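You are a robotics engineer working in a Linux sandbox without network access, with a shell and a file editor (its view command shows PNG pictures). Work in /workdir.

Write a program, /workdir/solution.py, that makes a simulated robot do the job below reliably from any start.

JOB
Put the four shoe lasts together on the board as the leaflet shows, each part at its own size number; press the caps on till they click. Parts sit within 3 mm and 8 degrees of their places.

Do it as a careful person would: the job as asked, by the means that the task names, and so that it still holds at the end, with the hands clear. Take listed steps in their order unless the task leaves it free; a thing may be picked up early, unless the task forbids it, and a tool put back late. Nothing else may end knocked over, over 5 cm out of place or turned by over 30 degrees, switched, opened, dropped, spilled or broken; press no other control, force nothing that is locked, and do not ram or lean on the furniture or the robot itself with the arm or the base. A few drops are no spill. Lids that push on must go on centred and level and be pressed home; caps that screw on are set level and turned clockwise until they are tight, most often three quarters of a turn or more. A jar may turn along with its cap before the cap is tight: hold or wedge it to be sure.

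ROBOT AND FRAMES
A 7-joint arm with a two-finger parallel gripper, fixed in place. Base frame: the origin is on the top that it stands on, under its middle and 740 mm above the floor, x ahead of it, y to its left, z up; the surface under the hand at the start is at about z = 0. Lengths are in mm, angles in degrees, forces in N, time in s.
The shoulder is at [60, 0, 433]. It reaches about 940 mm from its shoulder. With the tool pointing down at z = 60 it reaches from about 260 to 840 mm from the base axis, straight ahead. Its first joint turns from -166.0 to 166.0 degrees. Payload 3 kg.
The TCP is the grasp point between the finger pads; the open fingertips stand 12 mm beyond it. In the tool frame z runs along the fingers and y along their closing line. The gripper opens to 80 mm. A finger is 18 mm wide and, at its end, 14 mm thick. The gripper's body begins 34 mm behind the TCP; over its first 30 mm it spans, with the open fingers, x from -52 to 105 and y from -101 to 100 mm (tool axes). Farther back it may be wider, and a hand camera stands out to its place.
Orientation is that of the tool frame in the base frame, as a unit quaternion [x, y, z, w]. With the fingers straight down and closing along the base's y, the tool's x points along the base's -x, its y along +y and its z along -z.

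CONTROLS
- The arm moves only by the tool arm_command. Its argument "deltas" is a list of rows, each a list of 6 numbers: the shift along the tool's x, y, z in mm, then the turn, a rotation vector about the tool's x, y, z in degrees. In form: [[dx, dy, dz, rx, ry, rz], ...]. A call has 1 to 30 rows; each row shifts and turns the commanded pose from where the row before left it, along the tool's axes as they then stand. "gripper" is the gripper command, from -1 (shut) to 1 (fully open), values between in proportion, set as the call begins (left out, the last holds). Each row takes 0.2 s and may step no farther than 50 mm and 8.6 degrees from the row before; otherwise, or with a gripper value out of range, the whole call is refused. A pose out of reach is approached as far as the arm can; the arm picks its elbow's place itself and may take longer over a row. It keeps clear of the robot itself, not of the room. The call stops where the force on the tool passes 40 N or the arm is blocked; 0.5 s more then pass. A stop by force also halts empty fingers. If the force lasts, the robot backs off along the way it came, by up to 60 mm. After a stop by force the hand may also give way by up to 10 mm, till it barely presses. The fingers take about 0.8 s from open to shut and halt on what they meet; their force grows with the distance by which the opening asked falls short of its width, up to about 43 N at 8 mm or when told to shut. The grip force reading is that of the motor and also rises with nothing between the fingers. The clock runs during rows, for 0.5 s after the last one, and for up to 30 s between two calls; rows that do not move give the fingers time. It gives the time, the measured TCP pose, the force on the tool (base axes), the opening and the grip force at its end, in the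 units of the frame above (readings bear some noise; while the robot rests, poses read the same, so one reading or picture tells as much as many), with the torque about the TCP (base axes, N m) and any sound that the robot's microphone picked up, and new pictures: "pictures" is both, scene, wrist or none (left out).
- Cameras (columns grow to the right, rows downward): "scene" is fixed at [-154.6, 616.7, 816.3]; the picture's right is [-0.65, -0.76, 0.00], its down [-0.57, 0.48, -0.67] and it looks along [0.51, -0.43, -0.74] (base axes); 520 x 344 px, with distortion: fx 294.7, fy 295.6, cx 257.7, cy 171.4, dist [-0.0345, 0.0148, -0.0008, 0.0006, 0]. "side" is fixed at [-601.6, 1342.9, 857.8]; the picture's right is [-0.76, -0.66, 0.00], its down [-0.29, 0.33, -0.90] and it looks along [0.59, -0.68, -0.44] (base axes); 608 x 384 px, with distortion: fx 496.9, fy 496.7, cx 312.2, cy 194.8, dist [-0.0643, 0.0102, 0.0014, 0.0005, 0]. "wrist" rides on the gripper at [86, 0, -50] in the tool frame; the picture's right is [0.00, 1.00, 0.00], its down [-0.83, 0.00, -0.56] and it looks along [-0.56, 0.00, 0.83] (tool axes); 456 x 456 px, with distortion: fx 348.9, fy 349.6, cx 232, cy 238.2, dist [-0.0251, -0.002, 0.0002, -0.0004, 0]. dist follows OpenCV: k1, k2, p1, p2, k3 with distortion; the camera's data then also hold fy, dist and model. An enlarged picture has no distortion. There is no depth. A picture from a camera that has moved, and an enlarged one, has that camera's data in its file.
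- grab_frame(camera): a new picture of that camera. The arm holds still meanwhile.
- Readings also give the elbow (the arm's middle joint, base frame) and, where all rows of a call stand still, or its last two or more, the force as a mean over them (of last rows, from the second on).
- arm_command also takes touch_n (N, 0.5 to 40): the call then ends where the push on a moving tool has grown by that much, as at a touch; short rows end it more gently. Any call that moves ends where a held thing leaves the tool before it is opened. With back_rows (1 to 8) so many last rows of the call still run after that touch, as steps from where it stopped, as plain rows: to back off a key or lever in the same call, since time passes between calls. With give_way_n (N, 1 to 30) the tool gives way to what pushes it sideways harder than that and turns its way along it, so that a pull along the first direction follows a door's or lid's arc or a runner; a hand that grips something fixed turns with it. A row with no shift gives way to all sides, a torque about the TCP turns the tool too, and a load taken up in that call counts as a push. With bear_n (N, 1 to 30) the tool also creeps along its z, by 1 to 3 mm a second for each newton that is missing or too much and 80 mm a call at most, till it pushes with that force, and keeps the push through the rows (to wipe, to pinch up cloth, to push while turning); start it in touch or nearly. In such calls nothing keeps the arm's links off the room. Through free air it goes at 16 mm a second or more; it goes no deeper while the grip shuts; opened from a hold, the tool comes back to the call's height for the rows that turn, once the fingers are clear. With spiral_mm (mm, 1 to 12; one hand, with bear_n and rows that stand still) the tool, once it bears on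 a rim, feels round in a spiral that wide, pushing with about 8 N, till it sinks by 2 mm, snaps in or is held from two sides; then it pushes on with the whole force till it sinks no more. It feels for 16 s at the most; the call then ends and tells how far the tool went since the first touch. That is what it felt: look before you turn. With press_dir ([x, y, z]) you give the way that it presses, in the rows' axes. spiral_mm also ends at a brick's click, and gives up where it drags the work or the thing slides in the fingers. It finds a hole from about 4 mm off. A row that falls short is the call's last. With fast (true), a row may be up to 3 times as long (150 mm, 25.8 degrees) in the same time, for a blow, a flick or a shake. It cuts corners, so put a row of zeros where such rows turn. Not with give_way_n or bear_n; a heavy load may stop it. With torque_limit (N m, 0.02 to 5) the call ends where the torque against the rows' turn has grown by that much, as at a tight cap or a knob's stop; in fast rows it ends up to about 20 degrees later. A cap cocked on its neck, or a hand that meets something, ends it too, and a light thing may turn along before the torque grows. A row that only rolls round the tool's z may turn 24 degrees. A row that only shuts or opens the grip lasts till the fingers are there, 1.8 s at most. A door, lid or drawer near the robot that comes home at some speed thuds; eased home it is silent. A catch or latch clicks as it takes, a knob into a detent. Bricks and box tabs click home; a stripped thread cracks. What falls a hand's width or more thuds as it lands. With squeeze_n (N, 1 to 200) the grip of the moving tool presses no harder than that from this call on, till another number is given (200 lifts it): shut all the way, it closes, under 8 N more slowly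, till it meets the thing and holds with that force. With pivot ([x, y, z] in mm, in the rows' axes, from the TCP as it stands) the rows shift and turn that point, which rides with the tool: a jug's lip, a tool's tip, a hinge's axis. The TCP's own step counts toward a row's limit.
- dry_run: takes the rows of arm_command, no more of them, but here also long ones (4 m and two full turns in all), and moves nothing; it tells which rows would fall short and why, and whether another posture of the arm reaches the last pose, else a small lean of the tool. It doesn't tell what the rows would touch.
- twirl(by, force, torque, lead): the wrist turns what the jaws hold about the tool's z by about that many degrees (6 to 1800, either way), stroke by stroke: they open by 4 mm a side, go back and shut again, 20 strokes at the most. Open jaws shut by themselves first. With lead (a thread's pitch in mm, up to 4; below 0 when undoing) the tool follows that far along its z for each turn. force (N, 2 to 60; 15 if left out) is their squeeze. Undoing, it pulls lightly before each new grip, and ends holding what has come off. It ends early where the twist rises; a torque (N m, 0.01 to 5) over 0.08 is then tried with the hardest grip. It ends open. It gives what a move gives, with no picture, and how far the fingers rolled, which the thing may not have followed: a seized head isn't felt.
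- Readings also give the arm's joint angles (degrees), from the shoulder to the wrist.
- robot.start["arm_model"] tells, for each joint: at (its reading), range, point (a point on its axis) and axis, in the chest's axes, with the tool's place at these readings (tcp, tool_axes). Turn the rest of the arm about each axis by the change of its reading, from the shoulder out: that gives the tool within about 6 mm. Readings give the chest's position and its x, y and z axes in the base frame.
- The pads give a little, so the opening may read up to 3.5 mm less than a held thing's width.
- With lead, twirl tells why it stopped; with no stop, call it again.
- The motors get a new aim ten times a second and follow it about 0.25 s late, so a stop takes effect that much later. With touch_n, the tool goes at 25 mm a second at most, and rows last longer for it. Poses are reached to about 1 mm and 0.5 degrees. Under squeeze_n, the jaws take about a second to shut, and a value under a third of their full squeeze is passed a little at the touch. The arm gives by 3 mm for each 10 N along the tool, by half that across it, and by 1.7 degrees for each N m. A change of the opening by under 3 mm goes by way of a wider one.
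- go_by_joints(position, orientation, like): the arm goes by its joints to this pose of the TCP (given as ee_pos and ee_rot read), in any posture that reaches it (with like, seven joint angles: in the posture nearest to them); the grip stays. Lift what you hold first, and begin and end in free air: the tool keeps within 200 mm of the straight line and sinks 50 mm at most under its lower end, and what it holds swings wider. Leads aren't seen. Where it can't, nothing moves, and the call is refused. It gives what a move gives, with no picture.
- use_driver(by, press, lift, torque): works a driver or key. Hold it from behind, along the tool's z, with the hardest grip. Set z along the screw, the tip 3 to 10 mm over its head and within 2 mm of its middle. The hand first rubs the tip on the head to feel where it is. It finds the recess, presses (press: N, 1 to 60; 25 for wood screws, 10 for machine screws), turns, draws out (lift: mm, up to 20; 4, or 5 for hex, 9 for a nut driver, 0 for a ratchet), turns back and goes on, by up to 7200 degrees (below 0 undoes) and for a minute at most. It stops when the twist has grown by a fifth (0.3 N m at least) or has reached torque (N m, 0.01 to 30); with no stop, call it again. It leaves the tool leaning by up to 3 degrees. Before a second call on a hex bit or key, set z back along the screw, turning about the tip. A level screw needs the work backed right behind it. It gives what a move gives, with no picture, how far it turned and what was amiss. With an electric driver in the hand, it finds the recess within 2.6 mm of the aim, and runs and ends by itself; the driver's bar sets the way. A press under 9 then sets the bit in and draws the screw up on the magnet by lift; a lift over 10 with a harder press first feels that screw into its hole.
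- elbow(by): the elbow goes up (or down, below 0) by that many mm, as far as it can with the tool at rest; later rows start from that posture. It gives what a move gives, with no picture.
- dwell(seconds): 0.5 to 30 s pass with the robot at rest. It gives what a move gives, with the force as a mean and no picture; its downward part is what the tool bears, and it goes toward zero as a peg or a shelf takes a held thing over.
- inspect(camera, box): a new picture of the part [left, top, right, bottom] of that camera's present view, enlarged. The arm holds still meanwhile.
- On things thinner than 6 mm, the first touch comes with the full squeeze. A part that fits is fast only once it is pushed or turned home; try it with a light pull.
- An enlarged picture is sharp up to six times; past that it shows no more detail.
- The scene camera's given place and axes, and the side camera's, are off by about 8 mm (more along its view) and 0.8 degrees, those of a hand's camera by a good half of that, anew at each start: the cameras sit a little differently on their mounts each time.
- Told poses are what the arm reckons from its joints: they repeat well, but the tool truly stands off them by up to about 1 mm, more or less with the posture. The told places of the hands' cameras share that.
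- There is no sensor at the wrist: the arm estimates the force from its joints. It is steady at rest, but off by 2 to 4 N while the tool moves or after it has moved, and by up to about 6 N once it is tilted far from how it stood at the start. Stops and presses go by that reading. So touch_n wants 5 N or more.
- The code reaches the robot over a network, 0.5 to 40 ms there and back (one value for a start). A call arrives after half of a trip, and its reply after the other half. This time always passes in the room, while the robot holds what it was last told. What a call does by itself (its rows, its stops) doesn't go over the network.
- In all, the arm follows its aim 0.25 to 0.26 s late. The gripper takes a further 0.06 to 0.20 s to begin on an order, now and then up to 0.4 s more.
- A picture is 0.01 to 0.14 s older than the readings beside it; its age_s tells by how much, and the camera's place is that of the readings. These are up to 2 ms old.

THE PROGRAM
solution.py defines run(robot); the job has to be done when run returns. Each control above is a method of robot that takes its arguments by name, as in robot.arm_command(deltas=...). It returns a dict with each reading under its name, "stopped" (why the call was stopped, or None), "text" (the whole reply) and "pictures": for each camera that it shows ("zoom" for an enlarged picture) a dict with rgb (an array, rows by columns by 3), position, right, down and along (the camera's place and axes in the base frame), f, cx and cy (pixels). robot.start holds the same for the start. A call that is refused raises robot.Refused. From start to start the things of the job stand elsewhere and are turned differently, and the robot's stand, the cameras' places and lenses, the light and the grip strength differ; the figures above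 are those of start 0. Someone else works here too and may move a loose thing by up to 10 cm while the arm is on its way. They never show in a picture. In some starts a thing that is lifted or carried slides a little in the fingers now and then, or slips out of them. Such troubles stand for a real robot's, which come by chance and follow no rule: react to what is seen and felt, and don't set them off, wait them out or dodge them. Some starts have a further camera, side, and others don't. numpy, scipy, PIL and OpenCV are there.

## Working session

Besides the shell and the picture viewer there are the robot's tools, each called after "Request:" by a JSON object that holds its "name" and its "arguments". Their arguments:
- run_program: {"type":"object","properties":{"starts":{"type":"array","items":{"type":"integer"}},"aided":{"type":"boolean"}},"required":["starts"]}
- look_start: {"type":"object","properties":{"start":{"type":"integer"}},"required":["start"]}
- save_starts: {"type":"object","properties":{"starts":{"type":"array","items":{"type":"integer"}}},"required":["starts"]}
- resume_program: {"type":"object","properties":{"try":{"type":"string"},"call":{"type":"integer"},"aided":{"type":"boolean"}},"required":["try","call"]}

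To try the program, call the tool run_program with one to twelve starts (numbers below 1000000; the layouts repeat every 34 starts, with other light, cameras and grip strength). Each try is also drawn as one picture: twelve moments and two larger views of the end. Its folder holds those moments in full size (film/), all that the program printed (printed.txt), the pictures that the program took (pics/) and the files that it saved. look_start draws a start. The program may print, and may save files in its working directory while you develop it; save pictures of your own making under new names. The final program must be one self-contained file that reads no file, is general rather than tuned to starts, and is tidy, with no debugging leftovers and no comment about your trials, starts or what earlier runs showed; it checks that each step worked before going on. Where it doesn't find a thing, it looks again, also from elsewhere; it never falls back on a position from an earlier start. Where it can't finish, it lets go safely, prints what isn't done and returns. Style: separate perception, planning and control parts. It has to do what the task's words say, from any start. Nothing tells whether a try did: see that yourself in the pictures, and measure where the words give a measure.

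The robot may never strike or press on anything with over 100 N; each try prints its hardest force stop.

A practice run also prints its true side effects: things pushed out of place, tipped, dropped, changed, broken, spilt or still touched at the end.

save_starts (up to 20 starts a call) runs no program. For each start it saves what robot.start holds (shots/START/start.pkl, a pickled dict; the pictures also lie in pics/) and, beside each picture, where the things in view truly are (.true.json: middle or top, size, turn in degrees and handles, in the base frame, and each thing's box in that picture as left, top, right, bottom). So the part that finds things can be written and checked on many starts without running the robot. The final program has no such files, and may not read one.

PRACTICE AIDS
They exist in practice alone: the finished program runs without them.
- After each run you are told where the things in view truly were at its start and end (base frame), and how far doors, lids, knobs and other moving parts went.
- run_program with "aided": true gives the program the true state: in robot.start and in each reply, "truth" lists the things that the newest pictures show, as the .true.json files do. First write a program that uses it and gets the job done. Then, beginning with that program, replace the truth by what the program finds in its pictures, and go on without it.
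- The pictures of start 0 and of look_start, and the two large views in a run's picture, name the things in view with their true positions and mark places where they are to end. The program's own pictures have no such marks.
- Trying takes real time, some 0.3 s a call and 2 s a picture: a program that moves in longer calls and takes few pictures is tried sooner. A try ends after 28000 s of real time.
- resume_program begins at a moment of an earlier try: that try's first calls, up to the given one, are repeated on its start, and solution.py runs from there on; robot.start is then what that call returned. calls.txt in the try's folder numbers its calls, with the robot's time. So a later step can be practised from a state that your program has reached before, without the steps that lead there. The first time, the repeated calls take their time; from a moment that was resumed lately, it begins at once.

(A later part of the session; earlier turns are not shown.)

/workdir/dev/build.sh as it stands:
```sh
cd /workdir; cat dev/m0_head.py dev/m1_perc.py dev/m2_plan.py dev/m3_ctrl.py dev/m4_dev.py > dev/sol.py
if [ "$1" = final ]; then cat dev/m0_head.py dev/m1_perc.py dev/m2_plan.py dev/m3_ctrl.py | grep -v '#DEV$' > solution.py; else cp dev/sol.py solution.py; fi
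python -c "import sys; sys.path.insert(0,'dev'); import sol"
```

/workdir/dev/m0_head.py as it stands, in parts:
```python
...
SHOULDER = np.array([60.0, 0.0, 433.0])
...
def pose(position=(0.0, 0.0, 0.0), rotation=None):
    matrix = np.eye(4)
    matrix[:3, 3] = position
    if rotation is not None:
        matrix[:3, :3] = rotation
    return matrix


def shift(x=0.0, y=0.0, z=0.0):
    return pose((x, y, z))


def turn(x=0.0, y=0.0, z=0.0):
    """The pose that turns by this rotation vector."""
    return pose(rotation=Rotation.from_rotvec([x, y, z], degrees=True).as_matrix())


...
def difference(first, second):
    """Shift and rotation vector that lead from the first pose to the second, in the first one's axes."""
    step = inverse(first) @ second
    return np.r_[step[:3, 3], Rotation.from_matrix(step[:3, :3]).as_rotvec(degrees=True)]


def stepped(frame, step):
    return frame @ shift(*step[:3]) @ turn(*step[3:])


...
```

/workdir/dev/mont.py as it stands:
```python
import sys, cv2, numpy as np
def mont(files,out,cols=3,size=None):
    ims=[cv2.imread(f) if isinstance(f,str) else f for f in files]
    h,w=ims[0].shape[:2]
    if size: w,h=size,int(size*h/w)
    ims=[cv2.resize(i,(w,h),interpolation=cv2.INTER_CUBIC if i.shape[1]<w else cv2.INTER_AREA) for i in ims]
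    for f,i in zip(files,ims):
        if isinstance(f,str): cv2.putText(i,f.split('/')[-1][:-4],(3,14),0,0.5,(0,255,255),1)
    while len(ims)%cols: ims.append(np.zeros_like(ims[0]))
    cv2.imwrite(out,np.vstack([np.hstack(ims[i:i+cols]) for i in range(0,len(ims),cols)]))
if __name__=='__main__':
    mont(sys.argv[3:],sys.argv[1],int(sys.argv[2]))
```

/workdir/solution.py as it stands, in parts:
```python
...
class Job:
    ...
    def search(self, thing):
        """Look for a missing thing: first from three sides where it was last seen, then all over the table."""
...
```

```bash
cd /workdir; for s in 1 3 20 6; do echo == $s; grep -E '^(TROUBLE| set down| DRY| REFUSED| NO ROUTE| SWING)' runs/014_start$s/log.txt | cut -c1-260 | awk '!seen[$0]++' | head -14; done; cat runs/014_start*/log.txt | grep '\[swing' | tr -d '[]' | awk '{d=$2-$3; n++; if (d>0.8||d<-0.8) print $2,$3} END{print n}' | head -40 | tr '\n' ';'
```

```text
== 1
 REFUSED [ 79.1 -16.7   1.  129.9   0.   86.9   0. ] [117.73 -16.83   2.07 129.92   0.47  86.91  -0.5 ] [-132.5   333.42  460.  ]
 REFUSED [  38.3   15.8   11.7  156.9  -24.     8.1 -190.8] [  64.15   31.42  -42.48  141.52 -123.16  -24.87  -29.  ] [338.06 177.71 134.55]
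 REFUSED [  38.3   15.8   11.7  156.9  -24.     8.1 -190.8] [  69.69  -18.31  -15.05  157.91   -7.53   39.87 -203.  ] [274.67 313.42 310.  ]
 REFUSED [  38.3   15.8   11.7  156.9  -24.     8.1 -190.8] [ 16.93  17.84  31.81 159.88 117.19 -10.46 109.  ] [266.39 131.91 134.55]
TROUBLE forepart 25: no place for it is in reach
 set down forepart 25 [290.72 505.55   0.  ] -170.00
 REFUSED [  65.9   29.6    1.3  127.2   -2.    23.1 -121.3] [  49.58   17.38  -34.11  162.04 -109.41  -10.23  -54.5 ] [265.56 131.89 134.15]
 REFUSED [  72.7  -36.6  -45.7  164.5  -34.9   48.5 -122.6] [  49.58   17.38  -34.11  162.04 -109.41  -10.23  -54.5 ] [265.56 131.89 134.15]
 REFUSED [ 47.5  -9.4  -9.6 162.3  39.9  18.8  -5.8] [ 18.01  17.73  30.91 159.95 117.43 -10.15 109.  ] [265.56 131.89 134.15]
 REFUSED [  34.8  -27.6   -2.5  166.3   -1.7   41.3 -146.9] [ 18.01  17.73  30.91 159.95 117.43 -10.15 109.  ] [265.56 131.89 134.15]
 REFUSED [  65.    29.5    2.   127.4   -1.9   22.8 -121.5] [  49.76   17.48  -34.3   161.95 -109.4   -10.34  -54.5 ] [266.07 131.9  134.1 ]
 REFUSED [  72.9  -36.6  -46.1  164.5  -35.1   48.4 -122.8] [  49.76   17.48  -34.3   161.95 -109.4   -10.34  -54.5 ] [266.07 131.9  134.1 ]
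 REFUSED [ 45.8  -9.3  -8.  162.2  41.2  19.1  -7.4] [ 17.76  17.8   31.07 159.89 117.32 -10.23 109.  ] [266.07 131.9  134.1 ]
 REFUSED [  35.4  -27.6   -3.3  166.3   -2.2   41.4 -146.4] [ 17.76  17.8   31.07 159.89 117.32 -10.23 109.  ] [266.07 131.9  134.1 ]
== 3
 REFUSED [ 70.  -13.1   3.  127.4   0.5  75.5  12.5] [117.73 -16.83   2.07 129.92   0.47  86.91  -0.5 ] [-132.5   333.42  460.  ]
 REFUSED [  47.1   23.6    2.8  140.5   -4.3   16.2 -188.7] [  35.75   16.15  -24.9   162.62 -111.53   -7.23  -57.5 ] [268.72 115.44 131.59]
 SWING [  47.1   23.6    2.8  140.5   -4.3   16.2 -188.7] [  32.86   -2.11   17.8   140.77    0.86   41.48 -192.5 ] [  41.2   -2.1    9.4  140.9    0.5   41.3 -192.5] None 45.10
 REFUSED [  66.   -35.   -42.4  164.8  -31.8   47.3 -128.9] [  35.75   16.15  -24.9   162.62 -111.53   -7.23  -57.5 ] [268.72 115.44 131.59]
 REFUSED [  66.   -35.   -42.4  164.8  -31.8   47.3 -128.9] [ 21.45  16.61  24.96 161.56 115.38  -7.67 109.  ] [268.72 115.44 131.59]
 REFUSED [  34.9  -27.8   -6.9  166.2   -4.8   41.5 -148.2] [ 21.45  16.61  24.96 161.56 115.38  -7.67 109.  ] [268.72 115.44 131.59]
TROUBLE forepart 21: no place for it is in reach
 set down forepart 21 [322.   379.85   0.  ] 180.00
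TROUBLE forepart 25: it does not go into the dovetail
 REFUSED [-25.7  33.1  18.5 140.8 153.7 -32.8  16. ] [-51.65 -22.53  52.95 153.99 109.    27.78  66.25] [522.31 -15.66 349.54]
 REFUSED [-25.7  33.1  18.5 140.8 153.7 -32.8  16. ] [-51.49 -24.98  44.69 152.67 101.55  32.44  65.5 ] [532.5  -55.09 390.43]
 REFUSED [-25.7  33.1  18.5 140.8 153.7 -32.8  16. ] [-104.93   21.28   21.44  146.72   39.41   22.32 -137.  ] [ 135.18 -403.09  131.51]
 REFUSED [-25.7  33.1  18.5 140.8 153.7 -32.8  16. ] [ -63.43   21.33  -17.23  144.09   60.04   32.89 -150.5 ] [ 135.23 -403.1   131.53]
 set down forepart 25 [ 154.32 -347.43    0.  ] -75.00
== 20
 REFUSED [ 65.6 -20.3  -7.9 133.8  -3.7  76.2  -0.2] [117.73 -16.83   2.07 129.92   0.47  86.91  -0.5 ] [-132.5   333.42  460.  ]
 REFUSED [ -18.7   16.2   -0.9  154.5   -0.5    9.4 -178.5] [  26.83   20.53  -44.43  160.79 -106.25  -14.82  -89.  ] [313.98  -7.68 135.95]
 REFUSED [  39.9  -37.2  -47.4  164.4  -36.3   49.  -155.3] [  26.83   20.53  -44.43  160.79 -106.25  -14.82  -89.  ] [313.98  -7.68 135.95]
 REFUSED [  8.6  -8.3  -5.6 162.9  33.2  16.7 -34.1] [-31.24  20.75  45.38 161.06 105.15 -15.14  86.5 ] [313.98  -7.68 135.95]
 REFUSED [  -5.5  -27.6    4.5  166.3    3.    41.4 -183.7] [-31.24  20.75  45.38 161.06 105.15 -15.14  86.5 ] [313.98  -7.68 135.95]
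TROUBLE forepart 27: no place for it is in reach
 set down forepart 27 [ 491.84 -304.      0.  ] 90.00
 REFUSED [ -35.2   26.5    2.   132.9   -2.6   20.9 -120.9] [-30.43  20.71  44.59 160.94 105.19 -14.91  86.5 ] [314.46  -7.68 135.28]
 REFUSED [  -6.   -27.7    5.   166.2    3.4   41.5 -183.8] [-30.43  20.71  44.59 160.94 105.19 -14.91  86.5 ] [314.46  -7.68 135.28]
 REFUSED [  -6.   -27.7    5.   166.2    3.4   41.5 -183.8] [  27.36   20.8   -44.97  161.05 -104.74  -15.04  -90.5 ] [314.46  -7.68 135.28]
 REFUSED [  39.9  -37.4  -47.5  164.3  -36.3   49.1 -155.6] [  27.36   20.8   -44.97  161.05 -104.74  -15.04  -90.5 ] [314.46  -7.68 135.28]
 REFUSED [ -33.4   26.6    0.3  132.8   -0.7   20.9 -122.6] [-30.09  20.46  44.33 161.1  105.33 -14.67  86.5 ] [313.56  -7.68 135.48]
 REFUSED [  -5.3  -27.8    4.   166.4    3.4   41.3 -184.3] [-30.09  20.46  44.33 161.1  105.33 -14.67  86.5 ] [313.56  -7.68 135.48]
 REFUSED [  -5.3  -27.8    4.   166.4    3.4   41.3 -184.3] [  26.99   20.54  -44.7   161.2  -104.9   -14.8   -90.5 ] [313.56  -7.68 135.48]
== 6
 REFUSED [ 79.  -16.9   1.  130.    0.1  86.8  -0.2] [117.73 -16.83   2.07 129.92   0.47  86.91  -0.5 ] [-132.5   333.42  460.  ]
 SWING [ -22.7   -5.5   -2.9  164.7    0.    20.9 -135.8] [ -20.71   -1.45   10.56  159.37    0.71   22.05 -191.  ] [ -10.7   -1.4    0.4  159.3   -0.4   22.1 -190.1] None 80.10
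 REFUSED [-29.6  22.6 -22.7 136.2  20.7  23.9 108.6] [-42.19  26.98  46.9  140.3  134.96 -27.91  43.  ] [388.58 -30.58 170.  ]
 REFUSED [  -7.4  -27.6    2.5  166.3    1.5   41.2 -186. ] [-32.97  21.29  43.36 160.37 104.47 -14.92  83.5 ] [316.87 -23.91 132.9 ]
 REFUSED [  -7.4  -27.6    2.5  166.3    1.5   41.2 -186. ] [  21.92   21.2   -42.95  160.25 -104.96  -14.78  -93.5 ] [316.87 -23.91 132.9 ]
 REFUSED [  36.7  -37.4  -47.8  164.1  -36.4   49.5 -158.7] [  21.92   21.2   -42.95  160.25 -104.96  -14.78  -93.5 ] [316.87 -23.91 132.9 ]
 REFUSED [  36.7  -37.4  -47.8  164.1  -36.4   49.5 -158.7] [   3.77   12.11  -24.65  172.    -58.94   -5.86 -141.5 ] [316.87 -23.91 132.9 ]
 REFUSED [  20.6  -30.7  -29.8  165.5  -21.5   43.9 -169.7] [   3.77   12.11  -24.65  172.    -58.94   -5.86 -141.5 ] [316.87 -23.91 132.9 ]
TROUBLE forepart 23: no place for it is in reach
 set down forepart 23 [ 269.31 -544.53    0.  ] 55.00
TROUBLE forepart 27: the arm stopped: stopped in row 3: the force on the tool changed by as much as was asked; the commanded pose now lies on the row's line, as far along as the tool got
 NO ROUTE [  2.8  -0.4  -7.4 168.9  -5.4   9.4   2. ] [-82.18  69.79  51.69  83.44 -60.91  57.42  35.5 ]
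9.2 2.5;10.4 2.3;9.1 2.1;10.5 1.9;3.3 2.3;4.4 2.4;3.6 2.6;2.7 1.8;8.1 2.2;16.8 7.6;3.2 2.1;2.7 1.8;9.6 3.1;11.5 3.4;9.3 2.7;12.5 4.1;8.2 2.3;13.7 5.0;8.4 6.8;6.0 3.9;2.2 1.4;9.5 3.2;12.6 3.7;3.4 1.9;9.0 2.8;11.1 2.9;580;
```

```bash
cd /workdir && grep -v '^  \[swing' runs/014_start18/log.txt | cut -c1-170 | sed -n '11,130p'
```

```text
  [view 9 t=32.5]
mount [ 0.65 -3.1   3.74 -0.3  -0.27  0.15] 2865 10 [359.29 -70.86] 179.96
missing ['cap 21']
take heel 21 [ 327.11 -589.34    0.  ] cost 0.00 True t 49.30
  [view 10 t=49.3]
 hover [-0.35  0.35 -0.   -0.    0.   -0.95] [-67.7  41.3  -0.3 105.    0.2  33.8 103.6]
  [view 11 t=55.1]
 at grasp [ 0.94  0.29 -0.   -0.    0.    0.1 ] 0.95 0.65 [ 0.23 -0.4  -0.65 -0.07  0.   -0.33]
 width 35.10 36.79 30.10
 SWING [-66.7  39.9  -1.1 105.6   1.1  34.6 104.1] [-67.14  24.38  -0.55 135.98   0.43  19.73 104.5 ] [-66.6  24.2  -1.  136.3   1.1  19.4 104. ] the held thing left the 
TROUBLE heel 21: the arm stopped: the held thing left the tool; the commanded pose is now the measured one
  [view 12 t=61.5]
take heel 25 [ 373.63 -361.03   -0.  ] cost 0.00 True t 66.50
  [view 13 t=66.5]
 hover [-0.04 -0.04 -0.    0.    0.    0.61] [-44.6  23.9  -0.8 138.1   0.4  17.9 -67.5]
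  [view 14 t=72.6]
 at grasp [0. 0. 0. 0. 0. 0.] 0.00 0.59 [-0.01  0.11  0.5  -0.23 -0.1   0.2 ]
TROUBLE heel 25: it is not between the fingers
  [view 15 t=74.8]
take heel 27 [229.28 418.17  -0.  ] cost 0.00 True t 82.20
  [view 16 t=82.2]
 hover [ 0.2   0.32  0.   -0.   -0.   -0.65] [  64.2   17.1    3.   151.1   -3.6   12.2 -176.9]
  [view 17 t=88.1]
 at grasp [ 0.34  0.2  -0.   -0.    0.    0.07] 0.98 0.65 [ 0.16 -0.08 -0.16 -0.27  0.33 -0.01]
 width 39.60 42.17 30.30
  [view 18 t=97.5]
 in hand [  3.26   0.16 -11.02   0.01   3.01   0.07] 0.97 0.51 34.00
 board [ 0.25 -0.42  0.    0.    0.    0.03] [-32.4  27.1   0.2 152.2   0.3   0.8 -32.4]
  [view 19 t=100.2]
 in hand [-1.09  0.04 -1.43 -0.08  1.32  0.04] 0.98 0.56 34.00
 seated [-0.7   0.41 -0.7   0.05  1.18 -0.02] [-2.5, 0.6, 1.8]
  [view 20 t=102.7]
 confirm heel 27 [-0.53  0.39  0.    0.   -0.   -0.11] 0.97 0.99
take heel 25 [ 327.24 -371.05   -0.  ] cost 0.00 True t 104.60
  [view 21 t=104.6]
 hover [ 0.49  0.1  -0.    0.    0.    0.04] [-49.5  21.8  -0.7 142.4   1.   15.7 -73.5]
  [view 22 t=110.5]
 at grasp [-0.36 -0.12 -0.    0.    0.    0.07] 0.95 0.63 [-0.31  1.08 -0.61  0.07  0.02  0.05]
 width 38.10 40.41 29.90
  [view 23 t=117.7]
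 in hand [-0.33  0.12 -0.42 -0.01  0.57  0.04] 1.00 0.40 38.10
 board [ 0.32 -0.16  0.    0.    0.   -0.02] [-19.5  26.    1.  158.7   4.7  -4.7 -23.1]
  [view 24 t=120.4]
 in hand [-0.19  0.01 -0.15 -0.02  0.44 -0.03] 0.99 0.49 38.10
 seated [ 0.24 -0.67 -0.43 -0.07  0.62  0.32] [1.2, -0.8, 1.2]
  [view 25 t=122.9]
 confirm heel 25 [ 0.41 -0.91  0.    0.   -0.    0.16] 0.97 0.85
take heel 23 [229.86 207.67  -0.  ] cost 13.00 False t 126.30
  [view 26 t=126.3]
 hover [-1.89  0.97  0.    0.   -0.    1.12] [-66.1  51.5  46.6 165.3 -30.9  17.1  79.6]
  [view 27 t=132.2]
 at grasp [-0.35 -0.77  0.    0.   -0.   -0.1 ] 0.94 0.89 [ 0.93 -0.01 -0.48 -0.31 -0.04  0.3 ]
 width 41.10 39.48 29.40
 REFUSED [-67.8  51.3  49.2 165.4 -30.1  19.4  79.6] [-85.8   53.02  64.34 169.15 -37.21  30.89  89.5 ] [269.86 154.54 170.  ]
 REFUSED [-67.8  51.3  49.2 165.4 -30.1  19.4  79.6] [ -9.95 -30.86  21.09 169.09  52.32  76.47  41.5 ] [269.86 154.54 310.  ]
 REFUSED [-67.8  51.3  49.2 165.4 -30.1  19.4  79.6] [ -9.95 -30.86  21.09 169.09  52.32  76.47  41.5 ] [269.86 154.54 310.  ]
 REFUSED [-67.8  51.3  49.2 165.4 -30.1  19.4  79.6] [ -9.95 -30.86  21.09 169.09  52.32  76.47  41.5 ] [269.86 154.54 310.  ]
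 set down heel 23 [261.07 358.63   0.  ] -25.00
  [view 28 t=146.5]
take heel 23 [260.53 358.35  -0.  ] cost 0.00 True t 150.10
  [view 29 t=150.1]
 hover [ 1.65  0.38 -0.   -0.    0.    0.02] [ 62.   17.4   2.1 152.4  -2.9  10.5 -88.8]
  [view 30 t=155.9]
 at grasp [-0.35  0.34 -0.    0.    0.    0.04] 0.92 0.62 [-0.57 -0.25  0.79  0.13 -0.17  0.04]
 width 37.00 38.62 30.00
 STOP [389.0, -25.3, 142.7] [1.0, -0.4, 0.1] 0.00 stopped in row 1: the held thing left the tool; the commanded pose is 
TROUBLE heel 23: the arm stopped: stopped in row 1: the held thing left the tool; the commanded pose is now the measured one
  [view 31 t=164.2]
take heel 23 [294.53 -32.87   0.  ] cost 1.60 True t 168.50
  [view 32 t=168.5]
 hover [ 0.89 -1.41  0.   -0.   -0.   -3.6 ] [ -40.4   22.1   50.2  157.7  114.2  -18.3 -134.4]
  [view 33 t=174.9]
 at grasp [-4.69  2.87  0.   -0.    0.    0.65] 0.32 0.69 [-0.26  0.23 -0.01  0.15  0.23 -0.07]
 width 38.90 36.92 30.10
 REFUSED [ -43.8   21.2   52.9  156.7  120.2  -19.5 -137.8] [-26.74   9.01  15.08 166.58 -26.4    5.26  14.5 ] [383.85 -24.87 150.01]
 REFUSED [ -43.8   21.2   52.9  156.7  120.2  -19.5 -137.8] [-52.47 -41.8   54.14 163.56  42.72  52.79 -59.  ] [388.9  -26.88 310.  ]
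  [view 34 t=184.5]
 in hand [  6.38  -0.09   9.26   0.01 -14.74   0.01] 0.42 0.33 38.90
TROUBLE heel 23: it has shifted in the fingers
 set down heel 23 [ 175.49 -533.63    0.  ] -135.00
  [view 35 t=196.4]
take heel 21 [ 420.64 -534.14    0.  ] cost 0.00 True t 202.60
  [view 36 t=202.6]
 hover [-2.41 -0.09  0.   -0.   -0.   -0.79] [-50.5  40.7  -7.7 106.5   9.1  33.3 107.5]
  [view 37 t=208.5]
 at grasp [ 0.75  0.01  0.    0.   -0.    0.33] 0.62 0.62 [-0.08 -0.25  0.42 -0.12  0.05  0.07]
 width 36.30 36.79 30.10
  [view 38 t=217.3]
 in hand [-0.76  0.17 -0.92  0.07  0.8   0.1 ] 0.87 0.38 36.30
 board [ 0.34 -0.32  0.    0.    0.    0.03] [ 12.5  27.4  -3.9 160.6 -12.7  -8.3  21.6]
 STOP [386.8, 67.2, 58.0] [0.9, -0.8, 0.5] 36.30 stopped in row 1: the force on the tool changed by as much as was aske
  [view 39 t=219.8]
 in hand [ 1.59  0.1   2.97 -0.01 -3.47  0.08] 0.83 0.43 36.30
 seated [ 1.42  0.78 11.02 -0.1  -3.52  0.19] [0.9, -0.8, 0.5]
  [view 40 t=221.0]
 in hand [-1.58  0.05 -1.95  0.03  2.    0.03] 0.88 0.35 36.30
 board [ 0.3  -0.02  0.    0.    0.    0.01] [ 16.6  28.5  -6.5 161.7 -10.8 -12.9  22. ]
 STOP [385.3, 68.4, 63.9] [0.8, 0.6, 0.6] 36.30 stopped in row 1: the force on the tool changed by as much as was aske
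  [view 41 t=223.2]
 in hand [ 0.76 -0.01  1.76 -0.01 -1.85  0.01] 0.85 0.40 36.30
 seated [ 1.51 -0.99 15.96 -0.39 -1.99  0.22] [0.8, 0.6, 0.6]
  [view 42 t=224.4]
 in hand [-0.82  0.02 -1.02  0.    1.09  0.02] 0.86 0.36 36.30
 board [ 0.35 -0.08  0.    0.    0.    0.02] [ 15.9  28.2  -6.2 161.7 -11.3 -12.3  21.5]
 STOP [383.6, 67.8, 57.0] [1.8, -0.1, 2.3] 36.30 stopped in row 1: the force on the tool changed by as much as was aske
  [view 43 t=226.9]
 in hand [ 0.13 -0.01  0.91  0.01 -0.74  0.  ] 0.86 0.40 36.30
 seated [ 1.29 -0.13  8.45  0.13 -0.77 -0.3 ] [1.8, -0.1, 2.3]
  [view 44 t=228.1]
 in hand [-0.33  0.01 -0.42 -0.01  0.49  0.01] 0.85 0.34 36.30
 board [ 0.36 -0.23  0.    0.    0.    0.03] [ 14.2  28.1  -5.1 161.8 -11.8 -12.3  21.4]
 STOP [385.9, 68.2, 57.0] [0.8, 0.9, 0.1] 36.30 stopped in row 1: the force on the tool changed by as much as was aske
  [view 45 t=230.5]
 in hand [-1.1   0.   -0.17  0.06  0.98  0.02] 0.85 0.41 36.30
 seated [-2.61 -0.34  7.89  0.24  1.02 -0.13] [0.8, 0.9, 0.1]
  [view 46 t=231.7]
 in hand [-0.48  0.04 -0.45  0.01  0.89  0.03] 0.87 0.35 36.30
 board [ 0.38 -0.19  0.    0.    0.    0.04] [ 13.5  27.7  -4.4 161.3 -11.6 -10.2  21.4]
 STOP [384.1, 67.3, 55.8] [1.3, 0.1, 0.4] 36.30 stopped in row 1: the force on the tool changed by as much as was aske
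  [view 47 t=234.2]
```

```bash
cd /workdir && grep -h -E '^ heel ' runs/014_start3/log.txt runs/014_start1/log.txt | cut -c40-200; cat dev/m0_head.py > solution.py && cat >> solution.py <<'E'

import re
def pointing_down(yaw, pitch=0.0):
    return turn(z=yaw) @ turn(y=180.0 - pitch)
def line(start, goal, count):
    step = difference(start, goal)
    return [stepped(start, step * share) for share in np.linspace(0, 1, count + 1)[1:]]
def run(robot):
    np.set_printoptions(suppress=True,linewidth=200,precision=1)
    out=open('probe.txt','w')
    st={}
    def rd(r):
        st['r']=r; st['T']=pose(r['ee_pos'],Rotation.from_quat(r['ee_rot']).as_matrix())
    rd(robot.start)
    def rows(way): return [difference(a,b).tolist() for a,b in itertools.pairwise([st['T']]+way)]
    def at(b,r,z,tw,p=0): return shift(*SHOULDER[:2],z)@turn(z=b)@shift(x=r)@pointing_down(tw,p)
    def go(T,q):
        rd(robot.go_by_joints(position=T[:3,3].tolist(),orientation=Rotation.from_matrix(T[:3,:3]).as_quat().tolist(),like=q))
    def dry(way):
        t=robot.dry_run(deltas=rows(way))['text']
        if 'every row is in reach' in t: return 'ok'
        m=re.search(r'would fall short: row ([\d, ]+) \(row \d+: ([^;]*); short by ([\d.]+)',t)
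        return f"[{m.group(1).replace(' ','')}|{m.group(2)[:22].replace('the arm would meet the','body').replace(' at its end','')}|{m.group(3)}]" if m else t[-150:]
    B=-60
    go(at(B,400,420,0),[B,-20,0,140,0,60,0])
    for tw in (180,160,200,0):
        go(at(B,400,420,tw),[B,-20,0,140,0,60,-tw])
        go(at(B,400,200,tw),[B,0,0,150,0,20,-tw])
        for p in ((0,8,15) if tw else (0,)):
            for z in (112,135):
                res=[]
                for r in (270,255,240,225,210,190):
                    way=[at(B,380,z+10,tw,p),at(B,330,z,tw,p),at(B,300,z,tw,p),at(B,r+20,z,tw,p),at(B,r,z,tw,p),at(B,r,80,tw,p),at(B,r,45,tw,p),at(B,r,100,tw,p)]
                    res.append(f'{r}:'+dry(way))
                print(tw,p,z,' '.join(res),file=out)
        go(at(B,400,420,tw),[B,-20,0,140,0,60,-tw])
    out.close()
E
```

```text
.41] 0.95 0.54 [ 33.5  21.9  -7.6 161.  133.6   3.9  72.9]
.39] 0.97 0.48 [  6.3  20.8  -5.8 161.  130.6   2.7  49.8]
.98] 0.93 0.44 [-39.8  38.3  35.3 147.1 126.9 -29.6  45.8]
.24] 0.92 0.44 [-38.6  38.5  33.9 146.1 129.  -30.2  42.9]
.11] 0.93 0.45 [-35.1  38.6  30.3 143.9 134.2 -30.7  37.7]
.23] 0.97 0.47 [-30.7  38.1  25.6 142.2 139.9 -30.2  31.5]
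.09] 0.95 0.45 [-30.3  38.5  24.7 141.2 141.8 -30.9  29.5]
.03] 0.98 0.47 [  -8.1   26.2  -43.2  166.5  -71.3  -18.4 -157.4]
.  ] 0.96 0.49 [  6.5  20.8  -5.7 160.9 130.5   2.5  49.4]
.66] 0.96 0.55 [  56.6   24.3    0.1  155.2    0.5    0.6 -123.7]
.78] 0.94 0.55 [  51.3   21.2   10.2  160.9   65.    -4.1 -184.7]
.16] 0.97 0.46 [ 35.1  19.5  -4.8 162.1 132.4   2.3  78.3]
```

Request:
{"name": "run_program", "arguments": {"starts": [6], "aided": true}}

```text
start 6: the program ran to its end; ended at 29 s after 133 calls; force stops 0; side effects: none; picture: runs/015_start6/film.png
truly, at the start (base frame, mm): heel block middle [189.0, -335.0, 30.0], turned -95.0 degrees; last forepart middle [455.0, 173.0, 25.0], turned -108.0 degrees; heel block middle [294.0, 163.0, 32.0], turned -98.0 degrees; last forepart middle [389.0, -498.0, 27.0], turned -88.0 degrees; heel block middle [78.0, -487.0, 33.0], turned -133.0 degrees; last forepart middle [514.0, 387.0, 28.0], turned 62.0 degrees; heel block middle [264.0, 390.0, 35.0], turned -36.0 degrees; last forepart middle [386.0, -387.0, 30.0], turned 29.0 degrees; size cap middle [195.0, -436.0, 6.0], turned -74.0 degrees; size cap middle [571.0, -482.0, 6.0], turned 108.0 degrees; size cap middle [450.0, 279.0, 6.0], turned 34.0 degrees; leaflet middle [586.0, -166.0, 133.0], turned -94.0 degrees
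truly, at the end (base frame, mm): heel block middle [189.0, -335.0, 30.0], turned -95.0 degrees; last forepart middle [455.0, 173.0, 25.0], turned -108.0 degrees; heel block middle [294.0, 163.0, 32.0], turned -98.0 degrees; last forepart middle [389.0, -498.0, 27.0], turned -88.0 degrees; heel block middle [78.0, -487.0, 33.0], turned -133.0 degrees; last forepart middle [514.0, 387.0, 28.0], turned 62.0 degrees; heel block middle [264.0, 390.0, 35.0], turned -36.0 degrees; last forepart middle [386.0, -387.0, 30.0], turned 29.0 degrees; size cap middle [195.0, -436.0, 6.0], turned -74.0 degrees; size cap middle [571.0, -482.0, 6.0], turned 108.0 degrees; size cap middle [450.0, 279.0, 6.0], turned 34.0 degrees
```

```bash
cd /workdir && cat runs/015_start6/probe.txt
```

```text
180 0 112 270:ok 255:ok 240:ok 225:ok 210:ok 190:[7|body|15.0]
180 0 135 270:ok 255:ok 240:ok 225:ok 210:ok 190:[7|body|15.0]
180 8 112 270:ok 255:ok 240:ok 225:ok 210:ok 190:[7|body|9.0]
180 8 135 270:ok 255:ok 240:ok 225:[5|joint 4, 7 |15.0] 210:[4,5,6,8|joint 4, 7 |10.0] 190:[4,5,7|joint 4 (1 |42.0]
180 15 112 270:ok 255:ok 240:ok 225:ok 210:ok 190:[5|body|8.0]
180 15 135 270:ok 255:ok 240:ok 225:ok 210:[5|joint 4 (1 |18.0] 190:[4,5,6|joint 4 (1 |22.0]
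160 0 112 270:ok 255:ok 240:ok 225:ok 210:ok 190:[7|body|15.0]
160 0 135 270:ok 255:ok 240:ok 225:ok 210:ok 190:[7|body|15.0]
160 8 112 270:ok 255:ok 240:ok 225:ok 210:ok 190:[7|body|9.0]
160 8 135 270:ok 255:ok 240:ok 225:ok 210:[5,6,7|joint 4, 7 |9.0] 190:[4,5,6,7,8|joint 4, 7 |9.0]
160 15 112 270:ok 255:ok 240:ok 225:ok 210:ok 190:ok
160 15 135 270:ok 255:ok 240:ok 225:ok 210:ok 190:[5|joint 4, 7 |8.0]
200 0 112 270:ok 255:ok 240:ok 225:ok 210:ok 190:[7|body|15.0]
200 0 135 270:ok 255:ok 240:ok 225:ok 210:ok 190:[7|body|15.0]
200 8 112 270:ok 255:ok 240:ok 225:ok 210:ok 190:[7|body|9.0]
200 8 135 270:ok 255:ok 240:ok 225:[5|body|14.0] 210:[4,5|body|7.0] 190:[4,5,7|body|28.0]
200 15 112 270:ok 255:ok 240:ok 225:ok 210:ok 190:ok
200 15 135 270:ok 255:ok 240:ok 225:ok 210:[5|joint 4 (1 |19.0] 190:[4,5|joint 4 (1 |20.0]
0 0 112 270:ok 255:ok 240:[7|body|10.0] 225:[7|body|10.0] 210:[7|body|10.0] 190:[5,6,7,8|joint 4, 6 |22.0]
0 0 135 270:ok 255:ok 240:[7|body|10.0] 225:[7|body|10.0] 210:[7|body|10.0] 190:[5,6,7,8|joint 4, 6 |20.0]
```

```bash
cd /workdir && sh dev/build.sh; python dev/dbg.py 014_start18 12 18 31 32 33 34 35 36 37; grep -v '^  \[swing' runs/014_start2/log.txt | cut -c1-150 | grep -A42 'take forepart 21' | head -90
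```

```text
take forepart 21 [ 93.26 484.18  -0.  ] cost 0.00 True t 145.60
  [view 31 t=145.6]
 hover [ 0.31 -0.73  0.    0.   -0.    0.26] [ 84.6  27.8   1.5 134.4  -2.   17.9  -8. ]
  [view 32 t=151.4]
 at grasp [ 0.19 -0.23  0.    0.    0.   -0.16] 0.96 0.40 [-0.17  0.27  0.21 -0.04  0.04  0.02]
 width 44.80 46.38 43.50
 STOP [92.6, 502.9, 136.1] [-1.7, -1.7, -2.3] 0.00 stopped in row 5: the held thing left the tool; the commanded pose is 
TROUBLE forepart 21: the arm stopped: stopped in row 5: the held thing left the tool; the commanded pose is now the measured one
  [view 33 t=156.2]
take forepart 23 [558.2   -8.83  -0.  ] cost 0.00 True t 162.30
  [view 34 t=162.3]
 hover [-0.32 -1.19  0.    0.   -0.    0.35] [ -0.3  27.6   1.3 134.2  -1.7  18.4 -71.4]
  [view 35 t=168.4]
 at grasp [-0.11 -0.29  0.    0.    0.   -0.36] 0.99 0.38 [ 0.78  0.24  0.46  0.37 -0.03  0.08]
 width 47.30 48.86 42.60
  [view 36 t=175.0]
 in hand [-0.11 -0.65  0.07  0.13 -0.11  0.45] 0.97 0.40 47.30
 heel [-0.34 -0.98  0.    0.    0.   -0.66] 0.93 0.54 [ 62.8  22.9 -10.4 158.2 -81.   -4.  -91. ]
  [view 37 t=176.0]
 over [-0.22  0.27  0.46 -0.21 -0.03 -0.13]
  [view 38 t=176.9]
 over [-0.47  0.06  0.41  0.21  0.26  0.04]
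  [view 39 t=177.9]
 over [ 0.24  0.28 -0.52 -0.21 -0.05 -0.01]
  [view 40 t=178.9]
 in hand [ 0.01 -0.05  0.08  0.11 -0.09  0.05] 0.98 0.33 47.30
 entry [-0.59 -0.38 -6.4  -0.11 -0.09  0.08] [-2.2, -2.3, -2.5]
 STOP [186.3, 293.5, 41.6] [-1.9, -1.5, -0.7] 47.30 stopped in row 2: the force on the tool changed by as much as was aske
 seated [ 0.27  0.34  0.45  0.34 -0.24 -0.02] [-1.9, -1.5, -0.7]
  [view 41 t=184.4]
 confirm forepart 23 [ 1.18  0.77 -0.   -0.    0.   -0.03] 0.95 0.69
take forepart 27 [416.23  46.59  -0.  ] cost 0.00 True t 186.90
  [view 42 t=186.9]
 hover [-0.46 -0.57 -0.    0.    0.    0.17] [   2.9   14.1    1.2  164.4   -6.8    1.7 -196.7]
  [view 43 t=192.7]
 at grasp [-0.09 -0.32 -0.    0.   -0.   -0.14] 0.90 0.38 [-0.22 -0.37 -0.34 -0.22  0.31  0.09]
 width 52.40 53.81 42.90
  [view 44 t=199.0]
 in hand [ 0.23 -0.69 -0.17 -0.04 -0.54  0.4 ] 0.99 0.38 52.40
 heel [-0.55 -0.91 -0.    0.    0.   -0.05] 0.97 0.46 [   1.5   20.1   10.6  160.5  -92.2    3.8 -120.7]
  [view 45 t=200.0]
 over [-0.61 -0.36  0.26 -0.16  0.3  -0.11]
  [view 46 t=200.9]
--
take forepart 21 [146.04 496.82  -0.  ] cost 2.00 True t 221.00
  [view 52 t=221.0]
TROUBLE forepart 21: it is no longer where it was
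  [view 53 t=222.0]
  [view 54 t=226.5]
search forepart 21 [123.19 461.56  25.5 ] True
 SWING [ 80.5  -5.    1.8 141.2   0.1  58.9  -0.1] [ 103.79    0.78  -21.51  142.54    0.69   21.74 -180.5 ] [  78.7    0.7    3.4  142.6    0.2   21.
  [view 55 t=231.6]
search forepart 21 [123.19 461.56  25.5 ] True
take forepart 21 [147.21 501.91  -0.  ] cost 2.00 True t 233.20
  [view 56 t=233.2]
 hover [0. 0. 0. 0. 0. 0.] [  80.4   26.1    0.7  136.7   -1.    17.3 -149.4]
  [view 57 t=239.2]
 at grasp [ 1.63 -0.19  0.   -0.    0.   -0.86] 0.29 0.75 [-0.06 -0.03 -0.07 -0.06 -0.01 -0.17]
TROUBLE forepart 21: it is not between the fingers
  [view 58 t=241.8]
take forepart 21 [147.21 501.91  -0.  ] cost 2.00 True t 242.60
  [view 59 t=242.6]
 hover [0. 0. 0. 0. 0. 0.] [  81.2   26.1    0.   136.8   -0.1   17.2 -150.2]
  [view 60 t=248.5]
 at grasp [ 2.3  -0.16 -0.   -0.    0.    0.25] 0.40 0.71 [-0.12  0.36 -0.29 -0.06 -0.02 -0.15]
 width 45.40 44.57 43.20
  [view 61 t=253.9]
 in hand [-4.65  0.33  6.41 -0.04 13.86 -0.22] 0.33 0.53 45.40
TROUBLE forepart 21: it has shifted in the fingers
 set down forepart 21 [-88.2 405.3   0. ] -125.00
  [view 62 t=263.4]
take forepart 21 [-88.2 405.3   0. ] cost 0.00 True t 264.30
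  [view 63 t=264.3]
 hover [0. 0. 0. 0. 0. 0.] [ 58.1  31.9  42.8 144.3 -62.8  23.6 -78.3]
  [view 64 t=270.1]
 at grasp [ 1.43 -0.22  0.   -0.    0.    1.39] 0.45 0.40 [ 0.53  0.37 -0.32  0.07 -0.11  0.18]
 width 45.50 46.38 43.00
 SWING [ 57.8  29.4  43.9 145.1 -59.   23.8 -80.2] [  82.89   14.52   -0.34  162.75    1.81    2.73 -144.5 ] [  83.8   16.     0.9  162.2   -2.2    1.
TROUBLE forepart 21: the arm stopped: the held thing left the tool; the commanded pose is now the measured one
  [view 65 t=277.5]
take cap 21 [123.88 751.09  -0.  ] cost 1.50 True t 282.80
  [view 66 t=282.8]
 hover [-0.08 -0.73 -0.   -0.   -0.   -0.  ] [93.  54.4 -6.9 88.4 -9.2 25.9 47.7]
  [view 67 t=288.4]
 at grasp [ 0.09  0.15 -0.   -0.    0.    0.  ] 0.91 1.00 [ 0.99  0.09 -0.09  0.07  0.25 -0.41]
 width 19.00 20.00 43.10
  [view 68 t=294.9]
 in hand [-0.21 -0.27 -1.04 -0.53  0.46 -0.  ] 0.65 0.47 19.00
 seat [ 0.97  0.48 -0.   -0.    0.   -0.  ] 0.76 1.00
 pressed [-0.31  0.4  -0.24  0.29 -0.08 -0.33] [-5.5, -5.3, 21.3] heard: snap
```

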